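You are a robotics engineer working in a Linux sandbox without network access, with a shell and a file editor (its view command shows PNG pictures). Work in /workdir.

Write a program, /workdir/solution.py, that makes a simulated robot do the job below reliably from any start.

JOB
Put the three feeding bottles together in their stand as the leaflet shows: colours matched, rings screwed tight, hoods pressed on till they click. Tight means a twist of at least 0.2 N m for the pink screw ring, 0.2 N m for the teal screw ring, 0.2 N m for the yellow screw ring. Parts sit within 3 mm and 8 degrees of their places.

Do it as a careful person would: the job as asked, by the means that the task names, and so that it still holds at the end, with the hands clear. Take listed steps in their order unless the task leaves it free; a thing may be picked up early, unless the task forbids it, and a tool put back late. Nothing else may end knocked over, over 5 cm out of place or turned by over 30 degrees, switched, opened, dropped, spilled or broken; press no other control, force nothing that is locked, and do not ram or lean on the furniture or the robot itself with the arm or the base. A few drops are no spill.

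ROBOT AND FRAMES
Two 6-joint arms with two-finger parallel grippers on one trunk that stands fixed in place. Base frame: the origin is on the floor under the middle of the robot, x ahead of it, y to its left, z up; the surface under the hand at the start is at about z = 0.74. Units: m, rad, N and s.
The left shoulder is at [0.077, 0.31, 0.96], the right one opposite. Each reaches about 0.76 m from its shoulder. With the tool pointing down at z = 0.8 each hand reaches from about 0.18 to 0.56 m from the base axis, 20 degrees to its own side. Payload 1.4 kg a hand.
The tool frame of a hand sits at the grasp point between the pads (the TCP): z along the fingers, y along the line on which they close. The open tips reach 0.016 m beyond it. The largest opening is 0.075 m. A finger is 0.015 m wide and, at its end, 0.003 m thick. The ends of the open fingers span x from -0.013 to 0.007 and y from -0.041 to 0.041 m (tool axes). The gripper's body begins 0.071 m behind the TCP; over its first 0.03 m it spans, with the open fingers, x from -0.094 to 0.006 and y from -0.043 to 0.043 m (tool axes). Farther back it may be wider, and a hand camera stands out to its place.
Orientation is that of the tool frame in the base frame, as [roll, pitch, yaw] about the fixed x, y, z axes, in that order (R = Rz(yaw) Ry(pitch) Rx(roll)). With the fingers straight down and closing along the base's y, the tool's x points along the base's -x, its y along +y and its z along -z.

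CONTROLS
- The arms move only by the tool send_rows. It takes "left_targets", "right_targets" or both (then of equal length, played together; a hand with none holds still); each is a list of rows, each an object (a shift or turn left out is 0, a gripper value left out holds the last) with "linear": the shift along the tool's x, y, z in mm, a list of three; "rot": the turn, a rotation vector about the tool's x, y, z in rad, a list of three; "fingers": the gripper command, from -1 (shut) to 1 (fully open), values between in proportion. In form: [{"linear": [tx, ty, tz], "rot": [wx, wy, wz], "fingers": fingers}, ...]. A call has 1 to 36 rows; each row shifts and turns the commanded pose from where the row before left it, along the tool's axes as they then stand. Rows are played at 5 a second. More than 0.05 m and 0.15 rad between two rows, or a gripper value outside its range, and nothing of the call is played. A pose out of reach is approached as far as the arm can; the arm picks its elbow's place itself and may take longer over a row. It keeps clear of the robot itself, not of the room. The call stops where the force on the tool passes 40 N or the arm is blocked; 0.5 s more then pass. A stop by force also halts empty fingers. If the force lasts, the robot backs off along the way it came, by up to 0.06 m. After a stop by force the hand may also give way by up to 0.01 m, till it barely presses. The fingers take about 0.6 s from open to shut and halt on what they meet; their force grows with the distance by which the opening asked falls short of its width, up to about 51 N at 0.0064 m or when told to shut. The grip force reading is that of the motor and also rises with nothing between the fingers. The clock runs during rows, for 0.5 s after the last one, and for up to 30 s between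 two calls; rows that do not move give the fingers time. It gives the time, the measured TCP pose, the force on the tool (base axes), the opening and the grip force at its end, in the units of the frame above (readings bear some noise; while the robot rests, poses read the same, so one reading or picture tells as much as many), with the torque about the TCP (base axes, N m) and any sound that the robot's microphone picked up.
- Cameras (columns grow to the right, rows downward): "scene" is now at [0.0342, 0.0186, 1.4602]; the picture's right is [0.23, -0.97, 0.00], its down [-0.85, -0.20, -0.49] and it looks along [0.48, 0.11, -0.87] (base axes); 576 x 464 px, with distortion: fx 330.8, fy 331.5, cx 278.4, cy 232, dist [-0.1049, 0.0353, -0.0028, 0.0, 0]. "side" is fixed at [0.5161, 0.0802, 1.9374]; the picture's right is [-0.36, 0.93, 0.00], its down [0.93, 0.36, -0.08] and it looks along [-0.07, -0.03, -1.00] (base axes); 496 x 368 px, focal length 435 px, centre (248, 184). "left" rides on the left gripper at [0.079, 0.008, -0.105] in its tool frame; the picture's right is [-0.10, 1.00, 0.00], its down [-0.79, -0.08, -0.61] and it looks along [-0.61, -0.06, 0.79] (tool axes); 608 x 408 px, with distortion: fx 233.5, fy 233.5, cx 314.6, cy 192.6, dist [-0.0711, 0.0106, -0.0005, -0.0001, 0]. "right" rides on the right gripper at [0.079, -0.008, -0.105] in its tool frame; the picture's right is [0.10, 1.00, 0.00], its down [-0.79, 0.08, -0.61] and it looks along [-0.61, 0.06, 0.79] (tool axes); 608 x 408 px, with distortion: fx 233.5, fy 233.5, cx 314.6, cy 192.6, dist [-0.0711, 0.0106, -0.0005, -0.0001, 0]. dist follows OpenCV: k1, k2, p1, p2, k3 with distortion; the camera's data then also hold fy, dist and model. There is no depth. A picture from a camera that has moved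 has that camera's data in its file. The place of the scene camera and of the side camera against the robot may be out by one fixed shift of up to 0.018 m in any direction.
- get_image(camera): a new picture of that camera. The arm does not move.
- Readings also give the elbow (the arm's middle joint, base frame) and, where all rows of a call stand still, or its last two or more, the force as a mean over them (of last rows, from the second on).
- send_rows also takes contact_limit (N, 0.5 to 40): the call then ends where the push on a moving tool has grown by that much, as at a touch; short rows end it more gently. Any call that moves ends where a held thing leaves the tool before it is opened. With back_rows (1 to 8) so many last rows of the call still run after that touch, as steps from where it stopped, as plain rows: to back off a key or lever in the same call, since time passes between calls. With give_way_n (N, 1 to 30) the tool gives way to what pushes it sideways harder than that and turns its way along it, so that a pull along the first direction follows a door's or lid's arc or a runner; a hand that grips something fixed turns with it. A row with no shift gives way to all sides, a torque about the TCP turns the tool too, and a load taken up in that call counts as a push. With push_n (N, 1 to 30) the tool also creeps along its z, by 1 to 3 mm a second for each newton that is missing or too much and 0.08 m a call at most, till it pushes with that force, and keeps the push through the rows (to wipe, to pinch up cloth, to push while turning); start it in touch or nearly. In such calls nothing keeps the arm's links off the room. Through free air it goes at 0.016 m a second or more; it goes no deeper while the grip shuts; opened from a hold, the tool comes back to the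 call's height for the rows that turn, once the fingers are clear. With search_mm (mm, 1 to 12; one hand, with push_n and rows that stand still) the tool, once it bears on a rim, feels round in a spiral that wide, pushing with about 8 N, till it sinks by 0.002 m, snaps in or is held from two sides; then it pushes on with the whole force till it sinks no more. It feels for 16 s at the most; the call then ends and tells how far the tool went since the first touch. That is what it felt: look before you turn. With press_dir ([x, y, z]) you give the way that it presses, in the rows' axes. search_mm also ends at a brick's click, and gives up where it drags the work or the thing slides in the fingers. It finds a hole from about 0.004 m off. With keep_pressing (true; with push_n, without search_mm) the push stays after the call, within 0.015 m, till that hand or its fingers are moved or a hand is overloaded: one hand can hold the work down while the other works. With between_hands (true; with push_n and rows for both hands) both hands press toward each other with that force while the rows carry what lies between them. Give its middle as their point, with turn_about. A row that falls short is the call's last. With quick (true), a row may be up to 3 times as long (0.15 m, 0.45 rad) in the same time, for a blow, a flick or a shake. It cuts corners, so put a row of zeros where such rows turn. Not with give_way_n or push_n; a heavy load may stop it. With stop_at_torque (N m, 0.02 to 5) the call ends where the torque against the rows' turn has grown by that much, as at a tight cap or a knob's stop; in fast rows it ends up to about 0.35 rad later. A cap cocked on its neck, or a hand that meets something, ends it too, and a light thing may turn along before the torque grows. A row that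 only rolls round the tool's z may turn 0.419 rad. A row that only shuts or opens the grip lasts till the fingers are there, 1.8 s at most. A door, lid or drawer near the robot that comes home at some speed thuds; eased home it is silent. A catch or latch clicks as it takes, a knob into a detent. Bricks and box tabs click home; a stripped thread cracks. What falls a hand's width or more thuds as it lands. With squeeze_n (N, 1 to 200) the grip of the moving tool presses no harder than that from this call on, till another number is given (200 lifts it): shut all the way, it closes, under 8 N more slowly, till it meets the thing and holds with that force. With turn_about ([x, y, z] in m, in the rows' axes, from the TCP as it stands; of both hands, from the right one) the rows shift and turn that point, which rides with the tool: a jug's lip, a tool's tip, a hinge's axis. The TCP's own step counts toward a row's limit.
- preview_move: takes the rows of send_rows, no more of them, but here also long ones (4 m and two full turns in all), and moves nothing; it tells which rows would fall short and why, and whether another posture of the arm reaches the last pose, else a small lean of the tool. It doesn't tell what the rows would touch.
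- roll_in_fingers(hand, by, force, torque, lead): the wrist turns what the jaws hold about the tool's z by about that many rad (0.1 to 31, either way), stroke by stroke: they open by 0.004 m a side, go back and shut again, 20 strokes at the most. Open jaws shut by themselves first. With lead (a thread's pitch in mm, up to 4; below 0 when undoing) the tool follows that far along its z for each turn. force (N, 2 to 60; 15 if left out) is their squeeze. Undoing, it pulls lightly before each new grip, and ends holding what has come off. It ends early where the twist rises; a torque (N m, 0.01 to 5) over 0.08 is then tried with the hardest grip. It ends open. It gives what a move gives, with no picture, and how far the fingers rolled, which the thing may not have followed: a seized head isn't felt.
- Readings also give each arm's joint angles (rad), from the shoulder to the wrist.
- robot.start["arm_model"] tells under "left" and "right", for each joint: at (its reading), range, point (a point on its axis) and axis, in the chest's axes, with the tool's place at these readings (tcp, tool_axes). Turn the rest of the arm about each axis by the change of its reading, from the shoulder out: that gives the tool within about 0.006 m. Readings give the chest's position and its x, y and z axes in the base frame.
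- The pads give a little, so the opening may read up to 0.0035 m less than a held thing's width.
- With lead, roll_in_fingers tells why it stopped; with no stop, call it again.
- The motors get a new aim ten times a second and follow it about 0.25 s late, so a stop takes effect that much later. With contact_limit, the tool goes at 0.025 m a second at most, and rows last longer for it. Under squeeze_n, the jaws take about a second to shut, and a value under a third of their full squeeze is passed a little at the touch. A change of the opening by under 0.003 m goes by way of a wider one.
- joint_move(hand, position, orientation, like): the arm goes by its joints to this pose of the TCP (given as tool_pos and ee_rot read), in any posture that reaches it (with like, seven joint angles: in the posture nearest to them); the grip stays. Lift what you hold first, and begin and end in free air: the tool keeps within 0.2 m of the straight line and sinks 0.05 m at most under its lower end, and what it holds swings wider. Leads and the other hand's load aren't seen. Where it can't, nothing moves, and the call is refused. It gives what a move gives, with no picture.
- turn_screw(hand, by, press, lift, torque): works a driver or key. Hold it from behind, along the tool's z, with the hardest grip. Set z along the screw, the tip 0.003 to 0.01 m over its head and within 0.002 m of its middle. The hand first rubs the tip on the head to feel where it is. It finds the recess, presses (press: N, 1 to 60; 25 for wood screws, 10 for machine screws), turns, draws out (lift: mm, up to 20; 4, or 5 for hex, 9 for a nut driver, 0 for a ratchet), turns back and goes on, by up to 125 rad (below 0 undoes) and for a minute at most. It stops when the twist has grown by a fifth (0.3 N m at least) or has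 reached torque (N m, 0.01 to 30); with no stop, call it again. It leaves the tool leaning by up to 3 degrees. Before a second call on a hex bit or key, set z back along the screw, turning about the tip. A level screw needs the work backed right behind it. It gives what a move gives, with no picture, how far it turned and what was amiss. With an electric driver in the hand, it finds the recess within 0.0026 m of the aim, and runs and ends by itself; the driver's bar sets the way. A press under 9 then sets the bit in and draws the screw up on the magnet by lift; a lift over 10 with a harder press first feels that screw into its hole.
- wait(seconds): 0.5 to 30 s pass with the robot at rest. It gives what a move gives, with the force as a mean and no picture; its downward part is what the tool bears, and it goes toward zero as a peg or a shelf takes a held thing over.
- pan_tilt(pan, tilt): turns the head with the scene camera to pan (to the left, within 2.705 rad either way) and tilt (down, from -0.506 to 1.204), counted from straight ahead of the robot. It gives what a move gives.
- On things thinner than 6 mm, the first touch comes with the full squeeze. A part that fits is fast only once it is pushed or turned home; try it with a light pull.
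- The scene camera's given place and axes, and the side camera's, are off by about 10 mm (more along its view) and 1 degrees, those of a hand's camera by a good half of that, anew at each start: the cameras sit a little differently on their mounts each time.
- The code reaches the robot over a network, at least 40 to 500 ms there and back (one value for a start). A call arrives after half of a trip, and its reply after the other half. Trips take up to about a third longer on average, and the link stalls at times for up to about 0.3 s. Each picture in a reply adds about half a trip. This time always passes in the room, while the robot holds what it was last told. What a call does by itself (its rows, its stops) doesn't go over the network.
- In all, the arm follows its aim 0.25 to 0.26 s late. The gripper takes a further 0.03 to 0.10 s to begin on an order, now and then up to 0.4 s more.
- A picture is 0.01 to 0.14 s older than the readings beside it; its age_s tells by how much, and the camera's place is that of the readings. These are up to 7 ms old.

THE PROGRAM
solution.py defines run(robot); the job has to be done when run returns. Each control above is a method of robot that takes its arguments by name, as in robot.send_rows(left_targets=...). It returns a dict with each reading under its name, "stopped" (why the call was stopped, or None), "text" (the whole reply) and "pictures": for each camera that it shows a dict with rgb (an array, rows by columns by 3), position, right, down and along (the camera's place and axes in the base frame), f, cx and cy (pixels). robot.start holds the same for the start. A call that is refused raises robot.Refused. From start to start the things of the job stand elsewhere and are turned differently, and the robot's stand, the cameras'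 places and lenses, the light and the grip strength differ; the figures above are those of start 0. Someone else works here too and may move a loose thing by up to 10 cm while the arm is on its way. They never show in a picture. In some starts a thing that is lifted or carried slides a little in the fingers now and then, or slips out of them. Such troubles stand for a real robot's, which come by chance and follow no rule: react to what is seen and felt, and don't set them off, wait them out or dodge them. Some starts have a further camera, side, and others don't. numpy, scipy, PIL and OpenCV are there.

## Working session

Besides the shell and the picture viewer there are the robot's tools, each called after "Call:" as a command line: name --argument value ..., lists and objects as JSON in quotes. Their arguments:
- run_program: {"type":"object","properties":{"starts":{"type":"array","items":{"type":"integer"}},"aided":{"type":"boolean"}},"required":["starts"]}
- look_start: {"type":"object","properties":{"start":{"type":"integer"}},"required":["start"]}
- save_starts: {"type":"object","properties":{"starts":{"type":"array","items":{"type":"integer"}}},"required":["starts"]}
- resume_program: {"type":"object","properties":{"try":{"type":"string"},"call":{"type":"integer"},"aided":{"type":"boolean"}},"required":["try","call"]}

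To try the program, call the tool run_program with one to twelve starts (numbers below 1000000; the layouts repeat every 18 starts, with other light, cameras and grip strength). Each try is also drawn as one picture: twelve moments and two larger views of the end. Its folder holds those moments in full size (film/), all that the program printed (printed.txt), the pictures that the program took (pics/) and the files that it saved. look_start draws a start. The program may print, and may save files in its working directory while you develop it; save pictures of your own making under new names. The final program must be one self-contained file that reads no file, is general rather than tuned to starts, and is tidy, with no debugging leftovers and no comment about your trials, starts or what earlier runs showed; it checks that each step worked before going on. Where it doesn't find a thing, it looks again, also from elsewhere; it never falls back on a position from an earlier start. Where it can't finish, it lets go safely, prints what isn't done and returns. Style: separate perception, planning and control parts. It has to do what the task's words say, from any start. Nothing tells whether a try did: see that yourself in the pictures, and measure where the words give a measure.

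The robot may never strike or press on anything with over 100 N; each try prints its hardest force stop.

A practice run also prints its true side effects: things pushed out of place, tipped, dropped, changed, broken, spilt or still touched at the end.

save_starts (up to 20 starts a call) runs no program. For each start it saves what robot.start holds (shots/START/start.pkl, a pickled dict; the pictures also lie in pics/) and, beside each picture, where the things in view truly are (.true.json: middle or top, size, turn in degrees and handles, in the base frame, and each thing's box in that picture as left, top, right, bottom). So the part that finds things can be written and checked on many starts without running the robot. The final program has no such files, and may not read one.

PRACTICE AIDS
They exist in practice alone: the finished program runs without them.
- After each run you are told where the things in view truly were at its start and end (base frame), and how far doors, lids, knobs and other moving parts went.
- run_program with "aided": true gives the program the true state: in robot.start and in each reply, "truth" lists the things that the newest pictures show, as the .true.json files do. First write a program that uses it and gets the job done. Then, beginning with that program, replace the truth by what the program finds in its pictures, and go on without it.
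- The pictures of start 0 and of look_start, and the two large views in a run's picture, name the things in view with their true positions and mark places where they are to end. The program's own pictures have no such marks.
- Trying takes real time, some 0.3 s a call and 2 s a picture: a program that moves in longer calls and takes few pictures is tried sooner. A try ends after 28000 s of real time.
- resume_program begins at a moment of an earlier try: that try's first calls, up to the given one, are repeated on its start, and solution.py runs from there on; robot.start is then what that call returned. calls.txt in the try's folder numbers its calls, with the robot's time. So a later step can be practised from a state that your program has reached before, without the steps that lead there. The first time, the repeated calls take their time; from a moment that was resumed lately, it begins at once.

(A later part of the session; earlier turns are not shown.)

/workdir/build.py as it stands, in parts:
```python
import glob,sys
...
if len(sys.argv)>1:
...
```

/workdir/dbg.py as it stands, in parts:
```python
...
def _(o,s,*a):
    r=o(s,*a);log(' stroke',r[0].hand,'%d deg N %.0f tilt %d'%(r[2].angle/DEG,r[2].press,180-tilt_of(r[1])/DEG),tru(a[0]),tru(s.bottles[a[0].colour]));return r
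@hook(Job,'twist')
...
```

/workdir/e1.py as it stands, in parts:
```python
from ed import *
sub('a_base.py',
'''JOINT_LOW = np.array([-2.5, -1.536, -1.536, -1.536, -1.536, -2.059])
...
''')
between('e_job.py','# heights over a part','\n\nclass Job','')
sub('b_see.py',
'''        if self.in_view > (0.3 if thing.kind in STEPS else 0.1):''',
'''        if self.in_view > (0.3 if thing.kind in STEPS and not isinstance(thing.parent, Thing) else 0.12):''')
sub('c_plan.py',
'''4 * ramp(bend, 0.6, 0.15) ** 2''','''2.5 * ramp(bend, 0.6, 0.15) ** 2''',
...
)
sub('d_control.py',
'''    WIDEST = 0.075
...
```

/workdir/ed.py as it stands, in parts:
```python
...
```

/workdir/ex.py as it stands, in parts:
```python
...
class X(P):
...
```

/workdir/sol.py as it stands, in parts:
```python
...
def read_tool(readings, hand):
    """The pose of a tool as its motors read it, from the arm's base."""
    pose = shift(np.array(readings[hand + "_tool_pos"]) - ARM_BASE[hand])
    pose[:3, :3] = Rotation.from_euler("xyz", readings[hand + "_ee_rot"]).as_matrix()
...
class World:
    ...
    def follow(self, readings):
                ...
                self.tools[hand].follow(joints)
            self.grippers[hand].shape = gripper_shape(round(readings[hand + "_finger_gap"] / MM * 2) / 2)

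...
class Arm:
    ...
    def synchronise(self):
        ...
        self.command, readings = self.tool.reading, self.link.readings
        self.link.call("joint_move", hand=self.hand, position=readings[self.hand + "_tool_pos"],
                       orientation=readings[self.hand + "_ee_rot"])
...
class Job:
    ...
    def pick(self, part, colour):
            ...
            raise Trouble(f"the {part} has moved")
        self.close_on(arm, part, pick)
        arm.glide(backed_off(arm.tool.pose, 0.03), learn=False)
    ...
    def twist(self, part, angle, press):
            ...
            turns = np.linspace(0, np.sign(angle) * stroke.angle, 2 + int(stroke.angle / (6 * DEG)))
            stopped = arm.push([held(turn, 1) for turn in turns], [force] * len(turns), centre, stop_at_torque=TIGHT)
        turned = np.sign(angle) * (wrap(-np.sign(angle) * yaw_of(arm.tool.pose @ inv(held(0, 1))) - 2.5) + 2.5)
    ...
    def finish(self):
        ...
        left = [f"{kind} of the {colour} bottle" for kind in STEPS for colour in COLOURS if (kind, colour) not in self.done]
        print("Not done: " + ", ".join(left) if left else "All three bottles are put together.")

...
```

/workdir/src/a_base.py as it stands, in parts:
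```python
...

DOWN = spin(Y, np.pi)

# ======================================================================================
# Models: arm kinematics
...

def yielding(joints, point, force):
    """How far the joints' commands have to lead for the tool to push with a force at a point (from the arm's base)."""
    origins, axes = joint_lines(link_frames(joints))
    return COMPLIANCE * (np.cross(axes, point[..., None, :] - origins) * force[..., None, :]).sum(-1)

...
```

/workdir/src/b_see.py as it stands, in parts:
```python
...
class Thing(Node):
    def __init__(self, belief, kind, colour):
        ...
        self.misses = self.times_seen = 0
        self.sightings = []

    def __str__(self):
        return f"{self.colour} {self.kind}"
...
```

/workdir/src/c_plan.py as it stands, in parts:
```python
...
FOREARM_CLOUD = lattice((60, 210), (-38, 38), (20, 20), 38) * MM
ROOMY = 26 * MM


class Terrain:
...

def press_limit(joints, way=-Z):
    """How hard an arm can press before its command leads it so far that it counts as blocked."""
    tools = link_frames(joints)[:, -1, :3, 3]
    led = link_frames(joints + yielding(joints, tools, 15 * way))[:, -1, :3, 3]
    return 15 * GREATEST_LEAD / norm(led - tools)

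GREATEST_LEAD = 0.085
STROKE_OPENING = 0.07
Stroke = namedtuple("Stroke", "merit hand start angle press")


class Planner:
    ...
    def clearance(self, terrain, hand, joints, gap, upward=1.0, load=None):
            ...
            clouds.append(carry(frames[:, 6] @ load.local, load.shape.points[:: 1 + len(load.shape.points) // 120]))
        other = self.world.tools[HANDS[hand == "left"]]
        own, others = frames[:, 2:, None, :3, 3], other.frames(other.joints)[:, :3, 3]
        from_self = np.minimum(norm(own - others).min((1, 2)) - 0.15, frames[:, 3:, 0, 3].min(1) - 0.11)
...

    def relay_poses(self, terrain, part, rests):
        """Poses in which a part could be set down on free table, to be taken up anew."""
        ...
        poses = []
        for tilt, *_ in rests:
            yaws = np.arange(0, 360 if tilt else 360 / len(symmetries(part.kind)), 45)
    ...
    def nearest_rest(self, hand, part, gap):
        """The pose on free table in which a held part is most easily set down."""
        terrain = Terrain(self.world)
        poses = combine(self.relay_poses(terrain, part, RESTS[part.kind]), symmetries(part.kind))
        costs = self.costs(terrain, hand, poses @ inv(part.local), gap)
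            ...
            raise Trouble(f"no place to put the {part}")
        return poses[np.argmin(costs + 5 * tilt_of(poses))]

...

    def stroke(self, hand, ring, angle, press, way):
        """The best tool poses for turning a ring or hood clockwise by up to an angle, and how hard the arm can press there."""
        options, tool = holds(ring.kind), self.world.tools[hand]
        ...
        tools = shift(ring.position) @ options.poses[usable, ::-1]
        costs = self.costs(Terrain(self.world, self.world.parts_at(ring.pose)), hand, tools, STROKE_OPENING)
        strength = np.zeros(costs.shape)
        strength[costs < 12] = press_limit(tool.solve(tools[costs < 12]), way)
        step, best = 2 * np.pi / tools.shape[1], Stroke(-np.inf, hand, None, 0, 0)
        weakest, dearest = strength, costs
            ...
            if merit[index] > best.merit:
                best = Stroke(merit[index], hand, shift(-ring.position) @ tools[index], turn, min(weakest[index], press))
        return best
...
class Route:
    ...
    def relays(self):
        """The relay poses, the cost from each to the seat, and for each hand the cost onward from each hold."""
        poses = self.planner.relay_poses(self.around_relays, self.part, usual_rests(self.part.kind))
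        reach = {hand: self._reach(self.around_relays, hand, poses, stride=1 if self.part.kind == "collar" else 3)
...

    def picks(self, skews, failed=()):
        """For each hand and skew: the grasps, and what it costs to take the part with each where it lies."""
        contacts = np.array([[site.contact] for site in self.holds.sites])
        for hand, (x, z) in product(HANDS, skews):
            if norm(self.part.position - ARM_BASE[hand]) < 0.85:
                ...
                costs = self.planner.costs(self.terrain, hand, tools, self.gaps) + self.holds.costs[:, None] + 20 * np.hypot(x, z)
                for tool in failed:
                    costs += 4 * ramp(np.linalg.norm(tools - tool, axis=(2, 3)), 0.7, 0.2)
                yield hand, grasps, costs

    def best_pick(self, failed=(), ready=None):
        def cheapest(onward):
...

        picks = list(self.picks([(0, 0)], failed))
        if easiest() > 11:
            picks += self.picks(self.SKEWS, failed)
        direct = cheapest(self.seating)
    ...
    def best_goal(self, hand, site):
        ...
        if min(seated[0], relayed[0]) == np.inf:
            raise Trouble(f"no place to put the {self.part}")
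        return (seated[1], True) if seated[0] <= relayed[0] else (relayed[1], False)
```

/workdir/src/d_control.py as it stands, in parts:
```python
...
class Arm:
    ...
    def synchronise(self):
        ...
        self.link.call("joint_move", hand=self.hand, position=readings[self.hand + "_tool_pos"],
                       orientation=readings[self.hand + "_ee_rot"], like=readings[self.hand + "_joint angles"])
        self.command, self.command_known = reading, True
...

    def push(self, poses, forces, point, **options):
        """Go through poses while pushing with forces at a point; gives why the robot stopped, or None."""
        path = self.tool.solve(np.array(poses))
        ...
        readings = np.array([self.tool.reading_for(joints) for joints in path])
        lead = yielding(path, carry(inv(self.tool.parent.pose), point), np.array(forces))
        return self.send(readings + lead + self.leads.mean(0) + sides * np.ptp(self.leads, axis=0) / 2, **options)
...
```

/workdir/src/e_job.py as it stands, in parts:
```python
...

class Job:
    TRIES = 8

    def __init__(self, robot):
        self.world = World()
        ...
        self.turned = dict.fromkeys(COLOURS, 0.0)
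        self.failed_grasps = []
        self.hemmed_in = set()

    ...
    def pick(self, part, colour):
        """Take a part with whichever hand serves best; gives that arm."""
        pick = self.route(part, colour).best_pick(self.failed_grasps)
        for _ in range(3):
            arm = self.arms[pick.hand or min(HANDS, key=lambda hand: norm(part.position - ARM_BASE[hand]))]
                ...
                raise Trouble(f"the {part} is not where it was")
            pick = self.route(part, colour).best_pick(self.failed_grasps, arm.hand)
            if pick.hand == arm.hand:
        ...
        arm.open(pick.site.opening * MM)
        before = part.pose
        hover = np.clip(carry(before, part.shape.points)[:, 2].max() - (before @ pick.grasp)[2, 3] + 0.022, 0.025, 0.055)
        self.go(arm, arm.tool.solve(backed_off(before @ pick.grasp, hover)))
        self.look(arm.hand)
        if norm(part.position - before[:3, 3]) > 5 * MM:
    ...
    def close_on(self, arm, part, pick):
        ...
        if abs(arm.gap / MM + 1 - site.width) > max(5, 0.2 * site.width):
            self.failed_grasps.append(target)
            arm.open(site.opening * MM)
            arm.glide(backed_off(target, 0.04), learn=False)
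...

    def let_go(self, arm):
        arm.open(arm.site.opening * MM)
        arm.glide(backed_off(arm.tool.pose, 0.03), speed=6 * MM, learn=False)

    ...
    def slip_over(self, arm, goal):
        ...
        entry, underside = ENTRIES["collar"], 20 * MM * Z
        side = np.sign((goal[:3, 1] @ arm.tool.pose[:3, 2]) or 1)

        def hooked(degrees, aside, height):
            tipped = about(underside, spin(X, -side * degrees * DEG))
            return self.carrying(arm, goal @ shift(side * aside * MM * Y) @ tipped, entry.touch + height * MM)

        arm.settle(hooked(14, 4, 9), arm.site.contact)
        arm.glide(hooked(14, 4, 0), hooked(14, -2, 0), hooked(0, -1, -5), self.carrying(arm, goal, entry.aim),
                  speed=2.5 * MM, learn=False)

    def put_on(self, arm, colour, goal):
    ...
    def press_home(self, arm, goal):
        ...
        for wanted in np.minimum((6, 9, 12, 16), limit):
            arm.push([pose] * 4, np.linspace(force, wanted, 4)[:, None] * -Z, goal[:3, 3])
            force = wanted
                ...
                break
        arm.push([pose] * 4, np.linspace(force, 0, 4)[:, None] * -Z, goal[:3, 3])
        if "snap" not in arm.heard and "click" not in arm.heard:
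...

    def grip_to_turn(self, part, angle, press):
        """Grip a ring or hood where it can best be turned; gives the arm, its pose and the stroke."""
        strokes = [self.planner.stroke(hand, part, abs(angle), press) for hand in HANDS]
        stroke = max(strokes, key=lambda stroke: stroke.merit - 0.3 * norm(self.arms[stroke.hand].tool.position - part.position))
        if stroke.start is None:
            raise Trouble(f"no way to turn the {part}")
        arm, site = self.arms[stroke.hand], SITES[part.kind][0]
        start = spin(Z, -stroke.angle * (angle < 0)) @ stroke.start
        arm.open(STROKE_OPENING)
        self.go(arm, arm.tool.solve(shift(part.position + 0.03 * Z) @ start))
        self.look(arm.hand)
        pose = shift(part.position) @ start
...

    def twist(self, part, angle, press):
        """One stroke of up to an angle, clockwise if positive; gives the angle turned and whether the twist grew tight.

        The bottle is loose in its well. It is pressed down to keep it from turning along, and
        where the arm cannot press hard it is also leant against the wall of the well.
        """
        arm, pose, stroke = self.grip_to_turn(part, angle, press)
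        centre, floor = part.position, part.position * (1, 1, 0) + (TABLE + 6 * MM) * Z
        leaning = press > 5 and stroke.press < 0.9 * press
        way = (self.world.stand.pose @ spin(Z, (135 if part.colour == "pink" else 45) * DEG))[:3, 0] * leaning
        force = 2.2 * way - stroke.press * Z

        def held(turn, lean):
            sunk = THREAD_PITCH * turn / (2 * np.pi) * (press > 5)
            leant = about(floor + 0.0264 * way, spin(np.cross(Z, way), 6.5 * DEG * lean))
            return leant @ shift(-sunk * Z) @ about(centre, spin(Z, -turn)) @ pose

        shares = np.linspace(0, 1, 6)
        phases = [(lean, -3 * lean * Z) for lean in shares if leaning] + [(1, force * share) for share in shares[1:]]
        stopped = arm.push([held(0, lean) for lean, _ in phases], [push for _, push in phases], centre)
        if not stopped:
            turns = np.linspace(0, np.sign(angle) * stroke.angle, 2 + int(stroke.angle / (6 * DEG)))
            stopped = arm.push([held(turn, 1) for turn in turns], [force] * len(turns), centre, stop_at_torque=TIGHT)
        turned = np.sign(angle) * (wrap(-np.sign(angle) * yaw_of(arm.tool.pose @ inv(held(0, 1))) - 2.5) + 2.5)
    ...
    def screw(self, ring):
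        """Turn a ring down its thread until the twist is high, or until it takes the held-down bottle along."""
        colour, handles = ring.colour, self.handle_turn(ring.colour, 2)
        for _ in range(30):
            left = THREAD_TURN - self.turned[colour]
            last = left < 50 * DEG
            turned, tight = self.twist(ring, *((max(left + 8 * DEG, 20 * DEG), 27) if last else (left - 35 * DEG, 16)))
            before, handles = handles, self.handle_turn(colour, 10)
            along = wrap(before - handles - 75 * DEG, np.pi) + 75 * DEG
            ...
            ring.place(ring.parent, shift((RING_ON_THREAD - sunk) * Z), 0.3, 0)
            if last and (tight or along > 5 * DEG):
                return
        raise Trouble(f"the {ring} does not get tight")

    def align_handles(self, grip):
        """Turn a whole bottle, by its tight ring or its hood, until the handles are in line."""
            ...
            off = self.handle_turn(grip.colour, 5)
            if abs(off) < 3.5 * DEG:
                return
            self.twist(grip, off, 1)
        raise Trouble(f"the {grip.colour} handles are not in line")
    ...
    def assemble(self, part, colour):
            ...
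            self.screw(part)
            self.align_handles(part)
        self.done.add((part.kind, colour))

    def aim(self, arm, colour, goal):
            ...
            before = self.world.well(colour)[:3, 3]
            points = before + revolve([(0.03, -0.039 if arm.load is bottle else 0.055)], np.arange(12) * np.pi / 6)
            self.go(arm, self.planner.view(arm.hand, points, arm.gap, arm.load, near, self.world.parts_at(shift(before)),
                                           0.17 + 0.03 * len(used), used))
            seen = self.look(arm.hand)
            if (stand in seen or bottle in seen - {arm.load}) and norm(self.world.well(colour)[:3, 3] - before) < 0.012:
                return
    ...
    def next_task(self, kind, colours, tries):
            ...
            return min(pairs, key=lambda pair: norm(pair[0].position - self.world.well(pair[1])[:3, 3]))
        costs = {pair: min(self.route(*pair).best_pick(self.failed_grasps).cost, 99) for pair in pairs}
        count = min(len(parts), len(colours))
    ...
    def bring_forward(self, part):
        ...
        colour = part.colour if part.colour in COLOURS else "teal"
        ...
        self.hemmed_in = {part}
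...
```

```bash
cd /workdir && cat > e2.py <<'E'
from ed import *
sub('b_see.py','''        self.sightings = []

    def __str__''','''        self.sightings, self.tried_grasps = [], []

    def __str__''')
sub('c_plan.py',
'''        """The pose on free table in which a held part is most easily set down."""
        terrain = Terrain(self.world)
        poses = combine(self.relay_poses(terrain, part, RESTS[part.kind]), symmetries(part.kind))''',
'''        """The most nearly upright pose in which a held part can touch down on free table."""
        terrain = Terrain(self.world)
        poses = combine(self.relay_poses(terrain, part, range(0, 181, 15)), symmetries(part.kind)[::1 + 2 * (part.kind != "collar")])''',
'''    def relay_poses(self, terrain, part, rests):''','''    def relay_poses(self, terrain, part, tilts):''',
'''        for tilt, *_ in rests:''','''        for tilt in tilts:''',
'''self.part, usual_rests(self.part.kind))''','''self.part, [rest[0] for rest in usual_rests(self.part.kind)])''',
'''        return poses[np.argmin(costs + 5 * tilt_of(poses))]''','''        return poses[np.argmin(costs + 20 * tilt_of(poses))]''',
'''    def picks(self, skews, failed=()):''','''    def picks(self, skews):''',
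'''                for tool in failed:
''','''                if self.planner.world.parts_at(self.part.pose):
                    costs += np.minimum(self.planner.costs(self.terrain, hand, tools, widths), 25)
                for tool in self.part.tried_grasps:
''',
'''        for hand, (x, z) in product(HANDS, skews):''','''        widths = np.array([[site.width * MM] for site in self.holds.sites])
        for hand, (x, z) in product(HANDS, skews):''',
'''    def best_pick(self, failed=(), ready=None):''','''    def best_pick(self, ready=None):''',
'''self.picks([(0, 0)], failed)''','''self.picks([(0, 0)])''','''self.picks(self.SKEWS, failed)''','''self.picks(self.SKEWS)''',
'''            raise Trouble(f"no place to put the {self.part}")
        return (seated''','''            return self.planner.nearest_rest(hand, self.part, site.opening * MM), False
        return (seated''')
sub('e_job.py',
'''        self.failed_grasps = []
''','',
'''best_pick(self.failed_grasps)
        for''','''best_pick()
        for''',
'''best_pick(self.failed_grasps, arm.hand)''','''best_pick(arm.hand)''',
'''best_pick(self.failed_grasps).cost''','''best_pick().cost''',
'''        before = part.pose
        hover = np.clip(carry(before, part.shape.points)[:, 2].max() - (before @ pick.grasp)[2, 3] + 0.022, 0.025, 0.055)
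        self.go(arm, arm.tool.solve(backed_off(before @ pick.grasp, hover)))
''','''        before, target = part.pose, part.pose @ pick.grasp
        part.tried_grasps.append(target)
        over_top = np.clip(carry(before, part.shape.points)[:, 2].max() - target[2, 3] + 0.022, 0.025, 0.055)
        hovers = arm.tool.solve(backed_off(target, np.linspace(over_top, 0.025, 5)[:, None]))
        self.go(arm, hovers[np.argmax(np.isfinite(posture_cost(hovers - arm.tool.offset)))])
''',
'''            self.failed_grasps.append(target)
''','',
'''    def let_go(self, arm):
''','''    def let_go(self, arm):
        arm.load.tried_grasps = []
''',
'''        side = np.sign((goal[:3, 1] @ arm.tool.pose[:3, 2]) or 1)

        def hooked(degrees, aside, height):
            tipped = about(underside, spin(X, -side * degrees * DEG))
            return self.carrying(arm, goal @ shift(side * aside * MM * Y) @ tipped, entry.touch + height * MM)

        arm.settle(hooked(14, 4, 9), arm.site.contact)
        arm.glide(hooked(14, 4, 0), hooked(14, -2, 0), hooked(0, -1, -5), self.carrying(arm, goal, entry.aim),
                  speed=2.5 * MM, learn=False)
''','''
        def hooked(side, degrees, aside, height):
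            tipped = about(underside, spin(X, -side * degrees * DEG))
            return self.carrying(arm, goal @ shift(side * aside * MM * Y) @ tipped, entry.touch + height * MM)

        ways = np.array([[hooked(side, tip, 4, 9), hooked(side, tip, 4, 0), hooked(side, tip, -2, 0), hooked(side, 0, -1, -5)]
                         for tip in (14, 8) for side in (-1, 1)])
        terrain = Terrain(self.world, self.world.parts_at(goal))
        costs = self.planner.costs(terrain, arm.hand, ways[:, 1], arm.gap, lift=0.017) + (0, 0, 8, 8)
        first, *rest = ways[np.argmin(costs)]
        arm.settle(first, arm.site.contact)
        arm.glide(*rest, self.carrying(arm, goal, entry.aim), speed=2.5 * MM, learn=False)
''',
'''    def grip_to_turn(self, part, angle, press):''','''    def grip_to_turn(self, part, angle, press, way):''',
'''abs(angle), press) for hand''','''abs(angle), press, way) for hand''',
'''        The bottle is loose in its well. It is pressed down to keep it from turning along, and
        where the arm cannot press hard it is also leant against the wall of the well.
        """
        arm, pose, stroke = self.grip_to_turn(part, angle, press)
''','''        The bottle is loose in its well. It is pressed down to keep it from turning along; for
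        the hard end of the thread it is also leant, so that it wedges against the wall of the well.
        """
        way = (self.world.stand.pose @ spin(Z, (135 if part.colour == "pink" else 45) * DEG))[:3, 0]
        arm, pose, stroke = self.grip_to_turn(part, angle, press, SIDE_SHARE * way * (press == FIRM_PRESS) - Z)
''',
'''        leaning = press > 5 and stroke.press < 0.9 * press
        way = (self.world.stand.pose @ spin(Z, (135 if part.colour == "pink" else 45) * DEG))[:3, 0] * leaning
        force = 2.2 * way - stroke.press * Z
''','''        leaning = press == FIRM_PRESS
        force = stroke.press * (SIDE_SHARE * way * leaning - Z)
''',
'''* (press > 5)
''','''* (press != LIGHT_PRESS)
''',
'''6.5 * DEG * lean))''','''6.5 * DEG * lean * leaning))''',
'''int(stroke.angle / (6 * DEG)))''','''int(stroke.angle / (3 if leaning else 7) / DEG))''',
'''        colour, handles = ring.colour, self.handle_turn(ring.colour, 2)
        for _ in range(30):
            left = THREAD_TURN - self.turned[colour]
            last = left < 50 * DEG
            turned, tight = self.twist(ring, *((max(left + 8 * DEG, 20 * DEG), 27) if last else (left - 35 * DEG, 16)))
''','''        colour, handles, hard_strokes = ring.colour, self.handle_turn(ring.colour, 2), 0
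        for _ in range(30):
            left = THREAD_TURN - self.turned[colour]
            firm = left < 50 * DEG or hard_strokes > 0
            angle = np.clip(left + 8 * DEG, 18 * DEG, 60 * DEG) if firm else left - 35 * DEG
            turned, tight = self.twist(ring, angle, FIRM_PRESS if firm else EASY_PRESS)
''',
'''            if last and (tight or along > 5 * DEG):
                return
''','''            hard_strokes = (hard_strokes + 1) * (tight or along > 4 * DEG + 0.05 * turned)
            if hard_strokes > 3 or hard_strokes and self.turned[colour] > THREAD_TURN - 4 * DEG:
                return
''',
'''            self.twist(grip, off, 1)''','''            self.twist(grip, off, LIGHT_PRESS)''',
'''    def align_handles(self, grip):''','''    def align_handles(self, grip, tolerance):''',
'''abs(off) < 3.5 * DEG''','''abs(off) < tolerance''',
'''            self.align_handles(part)
''','''            self.align_handles(part, 3.5 * DEG)
        if part.kind == "hood":
            self.align_handles(part, 6 * DEG)
''',
'''            points = before + revolve([(0.03, -0.039 if arm.load is bottle else 0.055)], np.arange(12) * np.pi / 6)
''','''            heights = [-0.039] if arm.load is bottle else [0.065, 0.045, 0]
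            points = before + revolve([(0.03, height) for height in heights], np.arange(10) * np.pi / 5)
''',
'''            seen = self.look(arm.hand)
            if (stand in seen or bottle in seen - {arm.load}) and norm(self.world.well(colour)[:3, 3] - before) < 0.012:''',
'''            seen = self.look(arm.hand) & {stand, *self.world.parts_at(self.world.well(colour))}
            if seen and norm(self.world.well(colour)[:3, 3] - before) < 0.012:''',
'''


class Job:''','''
# how hard a bottle is pressed down, in N: while all of it is turned, along the free thread, and at the thread's end
LIGHT_PRESS, EASY_PRESS, FIRM_PRESS = 1, 16, 27
SIDE_SHARE = 0.19


class Job:''')
E
python3 e2.py && python3 build.py && sed -n 1,14p src/e_job.py; cat t23.py par.sh
```

```text
# ======================================================================================
# The job
# ======================================================================================

PARKED = {"left": np.array([0.5, -0.6, 0.1, 0.9, 0, 0]), "right": np.array([0, -0.6, 0.1, 0.9, 0, 0])}
# how hard a bottle is pressed down, in N: while all of it is turned, along the free thread, and at the thread's end
LIGHT_PRESS, EASY_PRESS, FIRM_PRESS = 1, 16, 27
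SIDE_SHARE = 0.19


class Job:
    TRIES = 8

    def __init__(self, robot):
import build,sol as S,time,sys,pickle
from dv import *
from sol import *
PARK={'left':np.array([.5,-.6,.1,.9,0,0]),'right':np.array([0,-.6,.1,.9,0,0])}
for s in map(int,sys.argv[1:]):
    W=pickle.load(open(f'v/W{s}.pkl','rb'));P=Planner(W);t0=time.time();out=[]
    for h in HANDS: W.tools[h].follow(PARK[h])
    B={p.colour:p for p in W.parts if p.kind=='bottle'}
    for i,p in enumerate(W.parts):
        c=COLOURS[i%3]
        if i%3==0: out.append('|'+p.kind[:2])
        if not p.known: continue
        par,loc=(W.stand,shift(np.r_[np.array(WELLS[c])*MM,BOTTLE_IN_WELL])) if p.kind=='bottle' else (B[c],shift(SEATS[p.kind]*Z))
        r=''
        for k in range(4):
            R=Route(P,p,par.pose@loc);h=R.best_pick()
            if h.cost==np.inf: r+='INF';break
            T=p.pose@h.grasp;H=R.holds;m=np.array([x==h.site for x in H.sites]);G=H.poses[m].reshape(-1,4,4);d=np.linalg.norm(G-h.grasp,axis=(1,2));p.local=inv(G[d.argmin()]);r+='~'*int(d.min()/.2)
            try: p.local,done=R.best_goal(h.hand,h.site)
            except Trouble: r+='TR';break
            r+=('%.0f:'%h.cost if k==0 else '')+'%s%d%s'%(h.hand[0].upper(),180-tilt_of(T)/DEG,'(%d)'%SITES[p.kind].index(h.site) if h.site.cost>=2 else '')
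            if done: break
        p.place(par,loc,1,1);out+=[r] if 'INF' in r or '(' in r or '~' in r or len(r)>5 else []
    print(s,'%.0fs'%(time.time()-t0),*out)
export OPENBLAS_NUM_THREADS=1; python3 build.py; (python3 $1 0 1 2 3 4 5 6 7 8 > v/1.txt 2>&1 & sleep 1; python3 $1 9 10 11 12 13 14 15 16 17 >v/2.txt 2>&1; wait); cat v/1.txt v/2.txt | cut -c1-300
```

```bash
cd /workdir && python3 - <<'E'
from ed import *
sub('e_job.py','''            if hard_strokes > 3 or hard_strokes and self.turned[colour] > THREAD_TURN - 4 * DEG:
                return
''','''            if hard_strokes and self.turned[colour] > THREAD_TURN - (4 if hard_strokes < 3 else 60) * DEG:
                return
            if hard_strokes > 4:
                break
''')
E
time bash par.sh t23.py
```

```text
Traceback (most recent call last):
  File "/workdir/t23.py", line 16, in <module>
    R=Route(P,p,par.pose@loc);h=R.best_pick()
                                ~~~~~~~~~~~^^
  File "/workdir/sol.py", line 1595, in best_pick
    picks = list(self.picks([(0, 0)]))
  File "/workdir/sol.py", line 1579, in picks
    for tool in self.part.tried_grasps:
                ^^^^^^^^^^^^^^^^^^^^^^
AttributeError: 'Thing' object has no attribute 'tried_grasps'
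Traceback (most recent call last):
  File "/workdir/t23.py", line 16, in <module>
    R=Route(P,p,par.pose@loc);h=R.best_pick()
                                ~~~~~~~~~~~^^
  File "/workdir/sol.py", line 1595, in best_pick
    picks = list(self.picks([(0, 0)]))
  File "/workdir/sol.py", line 1579, in picks
    for tool in self.part.tried_grasps:
                ^^^^^^^^^^^^^^^^^^^^^^
AttributeError: 'Thing' object has no attribute 'tried_grasps'
real	0m2.072s
user	0m1.862s
sys	0m0.430s
```

```bash
cd /workdir && sed -i 's/^PARK=/Thing.tried_grasps=()\nPARK=/' t23.py && time bash par.sh t23.py
```

```text
0 14s |bo |co |st 7:R34L36 22:R39(2)R17 10:R7R17 |te |ri 5:L41(1) |ho 8:R54(1)L0 5:R36L6
1 8s |bo |co 29:L40(18)L38(35)L6 |st 11:L17 |te 13:R53(1)L18 |ri |ho 6:R42L11
2 8s |bo |co 28:L41(36)L49(8)L6 |st 11:L38(1) |te |ri 11:R30L6 |ho
3 9s |bo |co 14:L40(8)L0 |st 16:L21(3)L30 |te |ri |ho 5:R29L0
4 10s |bo |co 27:L37(19)L38(8)L18 27:L27(13)L38(8)L18 |st 17:R34(5)L24 |te |ri 4:L18(1) |ho
5 6s |bo |co |st |te 9:R0L6 |ri 4:L23(1) |ho
6 6s |bo |co |st 16:R14(6)L42 10:L8(1) |te |ri 5:R47(1) |ho
7 8s |bo |co 27:L51(12)L38(35)L36 8:L59L42 |st 7:L23(1) 11:R31(1)L17 |te |ri 10:R5L30 4:L30(1) |ho 14:R54(1)L30 6:R24L30
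8 10s |bo |co ~~~23:L55(6)L24 |st 8:R39L30 18:R45(2)L30 ~~22:R44(5)L7 |te |ri 11:R42L18 |ho 5:R12L18 INF
9 10s |bo |co ~9:L60 |st 10:R33(2) ~~21:R54(6)R35 |te |ri 5:L42(1) |ho 5:R0L18 6:R24L24 ~~~25:R59(1)L36
10 10s |bo |co |st ~~13:R11 8:L5(1) 5:R12(1) |te |ri |ho 8:R54(1)L0
11 10s |bo |co ~7:L43 |st 14:R12(4)L17 |te 9:R24L6 |ri 6:L47(1) 10:R0L6 |ho 6:R30L11
12 9s |bo |co 11:L35(8)L0 22:L27(19)R58(32)L0 |st |te |ri 5:L36(1) |ho
13 17s |bo |co |st 12:R37(5)L30 15:R36(1)L30 18:L14(3)L30 |te 9:R11L11 |ri 11:L48(1) |ho 6:R36L11 ~16:R54(1)L18
14 6s |bo |co |st 10:R15(1) |te |ri 10:R12L6 |ho 6:R30L6
15 8s |bo |co |st ~20:R48(2) 4:R9(1) |te ~19:R60(1)L11 |ri 10:R6L6 |ho
16 7s |bo |co |st 20:R49(3)L30 16:R55(5)L13 |te 13:R54(1)R18 |ri 10:R11L18 |ho 6:R17L18
17 9s |bo |co 24:L42(24)L38(35)L0 |st 11:L43(5)L35 13:R32(6)L48 |te 9:R12L6 |ri 10:R24L11 |ho 6:R35L11
real	1m27.688s
user	2m43.581s
sys	0m1.923s
```

```bash
cd /workdir && cat tk.py; cat > mock.py <<'E'
# runs the job on an ideal kinematic robot without pictures: catches crashes and planning dead ends
import build,sol as S,time,sys,pickle
from dv import *
from sol import *
class Fake:
    class Refused(Exception): pass
    def __init__(s):
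        s.T={h:link_frames(PARKED[h])[-1] for h in HANDS};s.gap={h:.075 for h in HANDS};s.start=s.read();s.n=0
    def read(s,**k):
        r=dict(stopped=None,heard='snap',clock=0)
        for h in HANDS: r.update({h+'_tool_pos':s.T[h][:3,3]+ARM_BASE[h],h+'_ee_rot':Rotation.from_matrix(s.T[h][:3,:3]).as_euler('xyz'),h+'_finger_gap':s.gap[h],h+'_force':[0,0,0],h+'_joint angles':[0]*7})
        return r
    def joint_move(s,**k): return s.read()
def send(a,C,fingers=None,**k):
    R=a.link.robot;C=np.array(C);assert np.isfinite(C).all();R.n+=1
    over=np.maximum(C-JOINT_HIGH,JOINT_LOW-C).max()
    if over>0.004: out.append('clip%d'%(over*1000))
    a.command=np.clip(C[-1],JOINT_LOW,JOINT_HIGH);q=a.tool.reading
    for c in np.clip(C,JOINT_LOW,JOINT_HIGH): q=np.clip(q,c-Arm.LEADS[1],c-Arm.LEADS[0])
    R.T[a.hand]=link_frames(q)[-1]
    if fingers is not None: R.gap[a.hand]=(fingers+1)/2*.075 if fingers>-1 else R.w
    a.heard='snap';a.link.call('joint_move')
    return 'torque' if 'stop_at_torque' in k and J.turned[R.c]>490*DEG else None
Arm.send=send;S.yielding0=yielding
o_push=Arm.push
Arm.push=lambda a,P,F,x,**k:o_push(a,P,0*np.array(F),x,**k)
def w(name,f):
    o=getattr(Job,name);setattr(Job,name,lambda s,*a,**k:(f(s,*a),o(s,*a,**k))[1])
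w('close_on',lambda s,arm,p,k:(setattr(s.link.robot,'w',k.site.width*MM),out.append(arm.hand[0].upper()+('(%d)'%SITES[p.kind].index(k.site) if k.site.cost>=2 else ''))))
w('grip_to_turn',lambda s,p,*a:(setattr(s.link.robot,'w',.056),setattr(s.link.robot,'c',p.colour)))
o_g=Job.grip_to_turn
def g(s,p,a,pr,way):
    r=o_g(s,p,a,pr,way);out.append('.' if pr!=FIRM_PRESS else 'N%d'%r[2].press);return r
Job.grip_to_turn=g
w('prepare',lambda s,k,c:out.append('|'+k[:2]+' ' if len(c)==3 else ' '))
Job.survey=lambda s:None;Job.look=lambda s,*a:set(s.world.things);Link.picture=lambda s,c:s.world.cameras[c].picture
World.track=lambda s,*a,**k:set(s.things);World.seen_askew=lambda *a:(True,None);World.find_turn=lambda *a:True
S.print=lambda *a:out.append(' <%s> '%a[0])
for s in map(int,sys.argv[1:]):
    W=pickle.load(open(f'v/W{s}.pkl','rb'));out=[];t0=time.time()
    for t in W.things: t.tried_grasps=[];t.misses=0;t.times_seen=3
    S.World=lambda:W;J=Job(Fake());J.TRIES=3
    J.work();J.finish();print(s,'%.0fs'%(time.time()-t0),J.link.robot.n,''.join(out).replace('All three bottles are put together.','ok'))
E
sed -i 's/cut -c1-300/cut -c1-400/' par.sh; time python3 mock.py 5
```

```text
import os;os.environ['OPENBLAS_NUM_THREADS']='1'
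import pickle,glob,cv2,numpy as np,sol as S
from sol import *
from dv import grid,showfit,overlay,classes
np.set_printoptions(precision=1,suppress=True,linewidth=200)
class U(pickle.Unpickler):
    def persistent_load(s,i):
        if i[0]=='pic':
            p=Picture.__new__(Picture);p.focal,p.centre,p.size=i[1:4];p.valid=np.unpackbits(i[4])[:p.size.prod()].reshape(p.size[::-1]).astype(bool);return p
        return None if i[0]=='robot' else getattr(S,i[1]) if i[0]=='class' else SHAPES[i[1]] if i[0]=='shape' else []
def rdir(run): return glob.glob('/workdir/runs/'+run.replace('_','_start'))[0]
def calls(run,d='tk'): return sorted(int(f[:-4]) for f in os.listdir(rdir(run)+'/'+d))
def load(run,n):
    W,h,d,T=U(open(f'{rdir(run)}/tk/{n}.pkl','rb')).load();d['rgb']=cv2.imdecode(d['rgb'],1);return W,W.develop(h,d),T
def job(run,n): return U(open(f'{rdir(run)}/st/{n}.pkl','rb')).load()
def true(p,T):
    L=[t for t in T if t['name'].split()[-1]==p.kind and (t['name'].split()[0] not in COLOURS or t['name'].split()[0]==p.colour)]
    if not L: return None
    t=min(L,key=lambda t:norm(p.position-t['centre']));return shift(t['centre'])@spin(Z,t['yaw']*DEG)@spin(X,t['tilt']*DEG)Traceback (most recent call last):
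  File "/workdir/mock.py", line 43, in <module>
    J.work();J.finish();print(s,'%.0fs'%(time.time()-t0),J.link.robot.n,''.join(out).replace('All three bottles are put together.','ok'))
    ~~~~~~^^
  File "/workdir/sol.py", line 2266, in work
    self.assemble(part, colour)
    ~~~~~~~~~~~~~^^^^^^^^^^^^^^
  File "/workdir/sol.py", line 2170, in assemble
    arm = self.holder(part) or self.pick(part, colour)
                               ~~~~~~~~~^^^^^^^^^^^^^^
  File "/workdir/sol.py", line 1912, in pick
    if not self.inspect(arm, part, None if pick.hand is None else part.pose @ pick.grasp):
           ~~~~~~~~~~~~^^^^^^^^^^^^^^^^^^^^^^^^^^^^^^^^^^^^^^^^^^^^^^^^^^^^^^^^^^^^^^^^^^
  File "/workdir/sol.py", line 1831, in inspect
    self.look_at(arm, thing, near, used)
    ~~~~~~~~~~~~^^^^^^^^^^^^^^^^^^^^^^^^
  File "/workdir/sol.py", line 1824, in look_at
    self.go(arm, self.planner.view(arm.hand, points[:: len(points) // 15], arm.gap, arm.load, near,
                 ~~~~~~~~~~~~~~~~~^^^^^^^^^^^^^^^^^^^^^^^^^^^^^^^^^^^^^^^^^^^^^^^^^^^^^^^^^^^^^^^^^
                                   [thing] + self.world.parts_at(thing.pose), 0.17 + 0.03 * len(used), used))
                                   ^^^^^^^^^^^^^^^^^^^^^^^^^^^^^^^^^^^^^^^^^^^^^^^^^^^^^^^^^^^^^^^^^^^^^^^^^
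  File "/workdir/sol.py", line 1464, in view
    shown = pick_pixels(self.open_view(hand, load), camera.picture.to_pixels(carry(inv(tools @ camera.local), points)))
                        ~~~~~~~~~~~~~~^^^^^^^^^^^^
  File "/workdir/sol.py", line 1441, in open_view
    hidden = (~camera.picture.valid).astype(np.uint8)
               ^^^^^^^^^^^^^^
AttributeError: 'Camera' object has no attribute 'picture'

real	0m5.063s
user	0m4.790s
sys	0m0.464s
```

```bash
cd /workdir && python3 - <<'E'
s=open('mock.py').read()
s=s.replace("class Fake:","import tk\nC0=tk.job('035_14',tk.calls('035_14','st')[0]).world.cameras\nclass Fake:")
s=s.replace("    S.World=lambda:W;","    for h in C0: W.cameras[h].picture=C0[h].picture\n    S.World=lambda:W;")
open('mock.py','w').write(s)
E
time timeout 550 python3 mock.py 5
```

```text
5 66s 413 |bo L L L|co L L L|st L L(6)L R|te R R RRR(1)R <The teat of the pink bottle: the white teat is still on the table>  L|ri L...N27 L(1)...N27 L(1)...N27|ho L R L <ok> 
real	1m6.179s
user	1m4.263s
sys	0m2.085s
```

```bash
cd /workdir && python3 - <<'E'
from ed import *
P='''PARKED = {"left": np.array([0.5, -0.6, 0.1, 0.9, 0, 0]), "right": np.array([0, -0.6, 0.1, 0.9, 0, 0])}
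'''
sub('e_job.py',P,'')
sub('c_plan.py','ROOMY = 26 * MM\n','ROOMY = 26 * MM\n# one arm waits in this posture while the other works\n'+P,
'''        other = self.world.tools[HANDS[hand == "left"]]
        own, others = frames[:, 2:, None, :3, 3], other.frames(other.joints)[:, :3, 3]''',
'''        other = HANDS[hand == "left"]
        own, others = frames[:, 2:, None, :3, 3], self.world.tools[other].frames(PARKED[other])[:, :3, 3]''')
E
time bash par.sh mock.py
```

```text
0 101s 406 |bo L L L|co L L L|st RL R(2) R(2)R|te L L L|ri L...N27 L.....N20 <The ring of the yellow bottle: out of the left arm's reach>  N20 <The ring of the yellow bottle: out of the left arm's reach>  N20 <The ring of the yellow bottle: out of the left arm's reach>  L(1)...N27 RL R(1)L <Not done: ring of the yellow bottle, hood of the yellow bottle> 
Traceback (most recent call last):
  File "/workdir/mock.py", line 42, in <module>
    W=pickle.load(open(f'v/W{s}.pkl','rb'));out=[];t0=time.time()
_pickle.UnpicklingError: NEWOBJ class argument must be a type, not function
9 64s 386 |bo L L L|co L L L|st R R(2) R(6)L|te L R R|ri L....N21 <The ring of the pink bottle: out of the left arm's reach> |ri N21 <The ring of the pink bottle: out of the left arm's reach> |ri N21 <The ring of the pink bottle: out of the left arm's reach>  R......N14 <The ring of the yellow bottle: out of the left arm's reach>  N14 <The ring of the yellow bottle: out of the left arm's reach>  N
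Traceback (most recent call last):
  File "/workdir/mock.py", line 42, in <module>
    W=pickle.load(open(f'v/W{s}.pkl','rb'));out=[];t0=time.time()
_pickle.UnpicklingError: NEWOBJ class argument must be a type, not function
real	1m41.589s
user	2m43.453s
sys	0m1.551s
```

```bash
cd /workdir && python3 - <<'E'
from ed import *
sub('c_plan.py','''GREATEST_LEAD = 0.085
STROKE_OPENING = 0.07
Stroke = namedtuple("Stroke", "merit hand start angle press")
''','''def wedging(centre, side, share=1.0):
    """The motion that leans a bottle to a side, on the edge of its bottom, until it wedges in its well."""
    edge = centre * (1, 1, 0) + (TABLE + 6 * MM) * Z + 26.4 * MM * side
    return about(edge, spin(np.cross(Z, side), share * 6.5 * DEG))


GREATEST_LEAD = 0.085
SIDE_SHARE = 0.19
STROKE_OPENING = 0.07
Stroke = namedtuple("Stroke", "merit hand start angle press side")
''',
'''    def stroke(self, hand, ring, angle, press, way):
        """The best tool poses for turning a ring or hood clockwise by up to an angle, and how hard the arm can press there."""''',
'''    def stroke(self, hand, ring, angle, press, side):
        """The best way to turn a ring or hood clockwise by up to an angle, pressed down and leant to a side."""''',
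'''        costs = self.costs(Terrain(self.world, self.world.parts_at(ring.pose)), hand, tools, STROKE_OPENING)
''','''        terrain, leant = Terrain(self.world, self.world.parts_at(ring.pose)), wedging(ring.position, side) @ tools
        costs = self.costs(terrain, hand, np.array([tools, leant]), STROKE_OPENING).max(0)
''',
'''press_limit(tool.solve(tools[costs < 12]), way)''','''press_limit(tool.solve(leant[costs < 12]), SIDE_SHARE * side - Z)''',
'''Stroke(-np.inf, hand, None, 0, 0)''','''Stroke(-np.inf, hand, None, 0, 0, side)''',
'''                best = Stroke(merit[index], hand, shift(-ring.position) @ tools[index], turn, min(weakest[index], press))''',
'''                start = shift(-ring.position) @ tools[index]
                best = Stroke(merit[index], hand, start, turn, min(weakest[index], press), side)''')
sub('e_job.py','SIDE_SHARE = 0.19\n','',
'''press, way):
        """Grip a ring or hood where it can best be turned; gives the arm, its pose and the stroke."""
        strokes = [self.planner.stroke(hand, part, abs(angle), press, way) for hand in HANDS]
        stroke = max(strokes, key=lambda stroke: stroke.merit - 0.3 * norm(self.arms[stroke.hand].tool.position - part.position))
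''','''press):
        """Grip a ring or hood where it can best be turned; gives the arm, its pose and the stroke."""
        stand = self.world.stand.pose
        sides = (stand @ spin(Z, np.arange(45, 360, 90) * DEG))[:, :3, 0] if press == FIRM_PRESS else [np.zeros(3)]

        def worth(stroke):
            return stroke.merit - 0.3 * (norm(self.arms[stroke.hand].tool.position - part.position) + stroke.side @ stand[:3, 1])

        stroke = max((self.planner.stroke(hand, part, abs(angle), press, side) for hand in HANDS for side in sides), key=worth)
''')
between('e_job.py','''        way = (self.world.stand.pose @ spin(Z, (135''','''        shares = np''','''        arm, pose, stroke = self.grip_to_turn(part, angle, press)
        centre, leaning, force = part.position, stroke.side.any(), stroke.press * (SIDE_SHARE * stroke.side - Z)

        def held(turn, lean):
            sunk = THREAD_PITCH * turn / (2 * np.pi) * (press != LIGHT_PRESS)
            return wedging(centre, stroke.side, lean) @ shift(-sunk * Z) @ about(centre, spin(Z, -turn)) @ pose

''')
sub('./mock.py',"J=Job(Fake());","J=Job(Fake());S.World=World;")
E
cat > par2.sh <<'E'
export OPENBLAS_NUM_THREADS=1; python3 build.py; (python3 -u $1 $2 > v/1.txt 2>&1 & sleep 1; python3 -u $1 $3 >v/2.txt 2>&1; wait); cat v/1.txt v/2.txt | cut -c1-400
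E
time bash par2.sh mock.py "0 1 8" "9 12 16"
```

```text
Traceback (most recent call last):
  File "/workdir/mock.py", line 46, in <module>
    J.work();J.finish();print(s,'%.0fs'%(time.time()-t0),J.link.robot.n,''.join(out).replace('All three bottles are put together.','ok'))
    ~~~~~~^^
  File "/workdir/sol.py", line 2276, in work
    self.assemble(part, colour)
    ~~~~~~~~~~~~~^^^^^^^^^^^^^^
  File "/workdir/sol.py", line 2193, in assemble
    self.screw(part)
    ~~~~~~~~~~^^^^^^
  File "/workdir/sol.py", line 2151, in screw
    turned, tight = self.twist(ring, angle, FIRM_PRESS if firm else EASY_PRESS)
                    ~~~~~~~~~~^^^^^^^^^^^^^^^^^^^^^^^^^^^^^^^^^^^^^^^^^^^^^^^^^
  File "/workdir/sol.py", line 2108, in twist
    arm, pose, stroke = self.grip_to_turn(part, angle, press)
                        ~~~~~~~~~~~~~~~~~^^^^^^^^^^^^^^^^^^^^
TypeError: g() missing 1 required positional argument: 'way'
Traceback (most recent call last):
  File "/workdir/mock.py", line 46, in <module>
    J.work();J.finish();print(s,'%.0fs'%(time.time()-t0),J.link.robot.n,''.join(out).replace('All three bottles are put together.','ok'))
    ~~~~~~^^
  File "/workdir/sol.py", line 2276, in work
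    self.assemble(part, colour)
    ~~~~~~~~~~~~~^^^^^^^^^^^^^^
  File "/workdir/sol.py", line 2193, in assemble
    self.screw(part)
    ~~~~~~~~~~^^^^^^
  File "/workdir/sol.py", line 2151, in screw
    turned, tight = self.twist(ring, angle, FIRM_PRESS if firm else EASY_PRESS)
                    ~~~~~~~~~~^^^^^^^^^^^^^^^^^^^^^^^^^^^^^^^^^^^^^^^^^^^^^^^^^
  File "/workdir/sol.py", line 2108, in twist
    arm, pose, stroke = self.grip_to_turn(part, angle, press)
                        ~~~~~~~~~~~~~~~~~^^^^^^^^^^^^^^^^^^^^
TypeError: g() missing 1 required positional argument: 'way'
real	1m3.251s
user	1m46.654s
sys	0m2.307s
```

```bash
cd /workdir && python3 - <<'E'
from ed import *
sub('./mock.py',"def g(s,p,a,pr,way):\n    r=o_g(s,p,a,pr,way);out.append('.' if pr!=FIRM_PRESS else 'N%d'%r[2].press)","def g(s,p,a,pr):\n    r=o_g(s,p,a,pr);out.append('.' if pr!=FIRM_PRESS else 'N%d%s%d'%(r[2].press,'-+'[int(r[2].side@s.world.stand.pose[:3,1]>0)],r[2].angle/DEG))",
"    J.work();","""    for i,p in enumerate(W.parts[:3*STEPS.index(os.environ.get('FROM','bottle'))]):
        c=COLOURS[i%3];J.done.add((p.kind,c));p.place(*((W.stand,inv(W.stand.pose)@W.well(c)) if i<3 else (J.bottles[c],shift(SEATS[p.kind]*Z))),1,1);J.bring_forward=lambda p:0
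    J.work();""","import build,","import os,build,")
E
time FROM=ring bash par.sh mock.py
```

```text
0 22s 229 |ri L...N27-43 L.....N16-42 L(1)...N27-43|ho L RL R(1)L <ok> 
1 18s 209 |ri L...N21-43 L....N20+42 L...N23-43|ho L RL R <ok> 
2 20s 202 |ri R...N22-43 R...N26-43 RL...N26-43|ho L L R <ok> 
3 20s 200 |ri L...N27-43 L...N27-43 R...N27-43|ho L R RL <ok> 
4 17s 189 |ri R...N27-43 L...N27-43 L(1)...N27-43|ho L L R <ok> 
5 21s 185 |ri L...N23-43 R...N26-43 L(1)...N26-43|ho L R L <The hood of the pink bottle: no free path>   <The hood of the pink bottle: no free path>   <The hood of the pink bottle: no free path>  <Not done: hood of the pink bottle> 
6 13s 190 |ri R...N27-43 R...N24-43 R(1)...N27-43|ho L L R <ok> 
7 23s 300 |ri R......N9-42 L(1)......N10-42 RL.....N11-55N11-18|ho RL R R(1)L <ok> 
8 45s 260 |ri L....N14-47 R.....N10-55N11-18 RL....N16-42|ho RL RL  <The hood of the yellow bottle: no way to take the yellow hood>   <The hood of the yellow bottle: no way to take the yellow hood>   <The hood of the yellow bottle: no way to take the yellow hood>  <Not done: hood of the yellow bottle> 
9 28s 276 |ri L....N16-42 R......N10-42 L(1).....N14-42|ho RL RL R(1)R <ok> 
10 21s 200 |ri L...N27-43 L...N25-43 L...N27-43|ho L L R(1)L <ok> 
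11 24s 221 |ri L...N27-43 L(1)....N21-42 RL...N27-43|ho L L RL <ok> 
12 18s 190 |ri L...N25-43 R...N23+47 L(1)...N25-43|ho R L R <ok> 
13 28s 247 |ri L...N18-54N22+18 R......N13-47 L(1)...N20-43|ho R RL R(1)L <ok> 
14 21s 223 |ri L...N25-43 R....N19-42 RL...N27-43|ho R L RL <ok> 
15 15s 202 |ri L...N26-43 R...N21-42 RL...N27-43|ho L R L <ok> 
16 18s 237 |ri L....N15-42 R....N16-42 RL....N22+42|ho R R RL <ok> 
17 19s 221 |ri L...N21-43 R....N16-42 RL...N23-43|ho R R RL <ok> 
real	3m20.033s
user	6m23.170s
sys	0m4.507s
```

```bash
cd /workdir && python3 - <<'E'
from ed import *
sub('a_base.py','''def yielding(joints, point, force):
    """How far the joints' commands have to lead for the tool to push with a force at a point (from the arm's base)."""''',
'''def yielding(joints, point, wrench):
    """How far the joints' commands have to lead for the tool to exert a force and a moment at a point (from the arm's base)."""''',
'''    return COMPLIANCE * (np.cross(axes, point[..., None, :] - origins) * force[..., None, :]).sum(-1)''',
'''    motions = np.concatenate([np.cross(axes, point[..., None, :] - origins), axes], -1)
    return COMPLIANCE * (motions * wrench[..., None, :]).sum(-1)''',
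'''DOWN = spin(Y, np.pi)
''','''DOWN = spin(Y, np.pi)
PRESS = np.r_[-Z, 0, 0, 0]
''')
sub('c_plan.py','way=-Z):','wrench=PRESS):','15 * way))','15 * wrench))',
'''GREATEST_LEAD = 0.085
SIDE_SHARE = 0.19
''','''def holding(side, press, moment=0.0):
    """The force that presses a leant bottle onto the edge of its bottom, and the moment that wedges it."""
    return np.r_[press * (0.1 * side - Z), moment * np.cross(Z, side)]


GREATEST_LEAD = 0.085
''','SIDE_SHARE * side - Z)','holding(side, 1))',
'''STROKE_OPENING).max(0)
''','''STROKE_OPENING).max(0)
        costs += 6 * (tools[..., :3, 1] @ np.cross(Z, side)) ** 2
''','strength[costs < 12] = press_limit(tool.solve(leant[costs < 12])','strength[costs < 14] = press_limit(tool.solve(leant[costs < 14])')
sub('d_control.py','''poses, forces, point, **options):
        """Go through poses while pushing with forces at a point;''','''poses, wrenches, point, **options):
        """Go through poses while exerting forces and moments at a point;''','np.array(forces))','np.array(wrenches))')
sub('e_job.py','''np.arange(45, 360, 90) * DEG''','''np.array([-30, 0, 30, 150, 180, 210]) * DEG''',
'''wanted, 4)[:, None] * -Z''','''wanted, 4)[:, None] * PRESS''','''0, 4)[:, None] * -Z''','''0, 4)[:, None] * PRESS''',
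'''    def twist(self, part, angle, press):''','''    def twist(self, part, angle, press, wedge=0.0):''',
'''centre, leaning, force = part.position, stroke.side.any(), stroke.press * (SIDE_SHARE * stroke.side - Z)''',
'''centre, leaning, wrench = part.position, stroke.side.any(), holding(stroke.side, stroke.press, wedge)''',
'''[(lean, -3 * lean * Z) for lean in shares if leaning] + [(1, force * share)''','''[(lean, 3 * lean * PRESS) for lean in shares if leaning] + [(1, wrench * share)''',
'''[force] * len(turns)''','''[wrench] * len(turns)''','[0 * Z]','[0 * PRESS]',
'''FIRM_PRESS if firm else EASY_PRESS)''','''FIRM_PRESS if firm else EASY_PRESS, 0.38 + 0.1 * hard_strokes)''')
sub('./dbg.py',"'%d deg N %.0f tilt %d'%(r[2].angle/DEG,r[2].press,180-tilt_of(r[1])/DEG),","'%d deg N %.0f tilt %d'%(r[2].angle/DEG,r[2].press,180-tilt_of(r[1])/DEG),r[2].side[:2] if r[2].side.any() else '',")
s=open('mock.py').read().replace("for s in map(int","""o_p=Planner.path
def path(s,*a):
    try: return o_p(s,*a)
    except Trouble: pickle.dump((s.world.tools[a[0]].joints,a[:3]),open('v/path.pkl','wb'));print('path',(s.world.tools[a[0]].joints/DEG).round(),(a[1]/DEG).round(),s.world.tools[a[0]].position,s.world.tools[a[0]].frames(a[1])[-1,:3,3],s.clearance(Terrain(s.world),a[0],np.array([s.world.tools[a[0]].joints,a[1]]),a[2],load=a[3]));raise
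Planner.path=path
for s in map(int""");open('mock.py','w').write(s)
E
FROM=ring bash par2.sh mock.py "5 7" "8 9 13"
```

```text
5 18s 189 |ri L...N24-43 R...N27-43 L(1)...N26-43|ho L R L <ok> 
7 23s 300 |ri R......N9-42 L(1)......N11-42 RL.....N14-52N14-18|ho RL R R(1)L <ok> 
8 45s 260 |ri L....N16-47 R.....N10-55N12-18 RL....N18-42|ho RL RL  <The hood of the yellow bottle: no way to take the yellow hood>   <The hood of the yellow bottle: no way to take the yellow hood>   <The hood of the yellow bottle: no way to take the yellow hood>  <Not done: hood of the yellow bottle> 
9 18s 275 |ri L....N18-42 R......N10-42 L(1).....N16-42|ho RL RL R(1)R <ok> 
13 26s 248 |ri L...N20-54N20-18 R......N14-47 L(1)...N23-43|ho R RL R(1)L <ok> 
```

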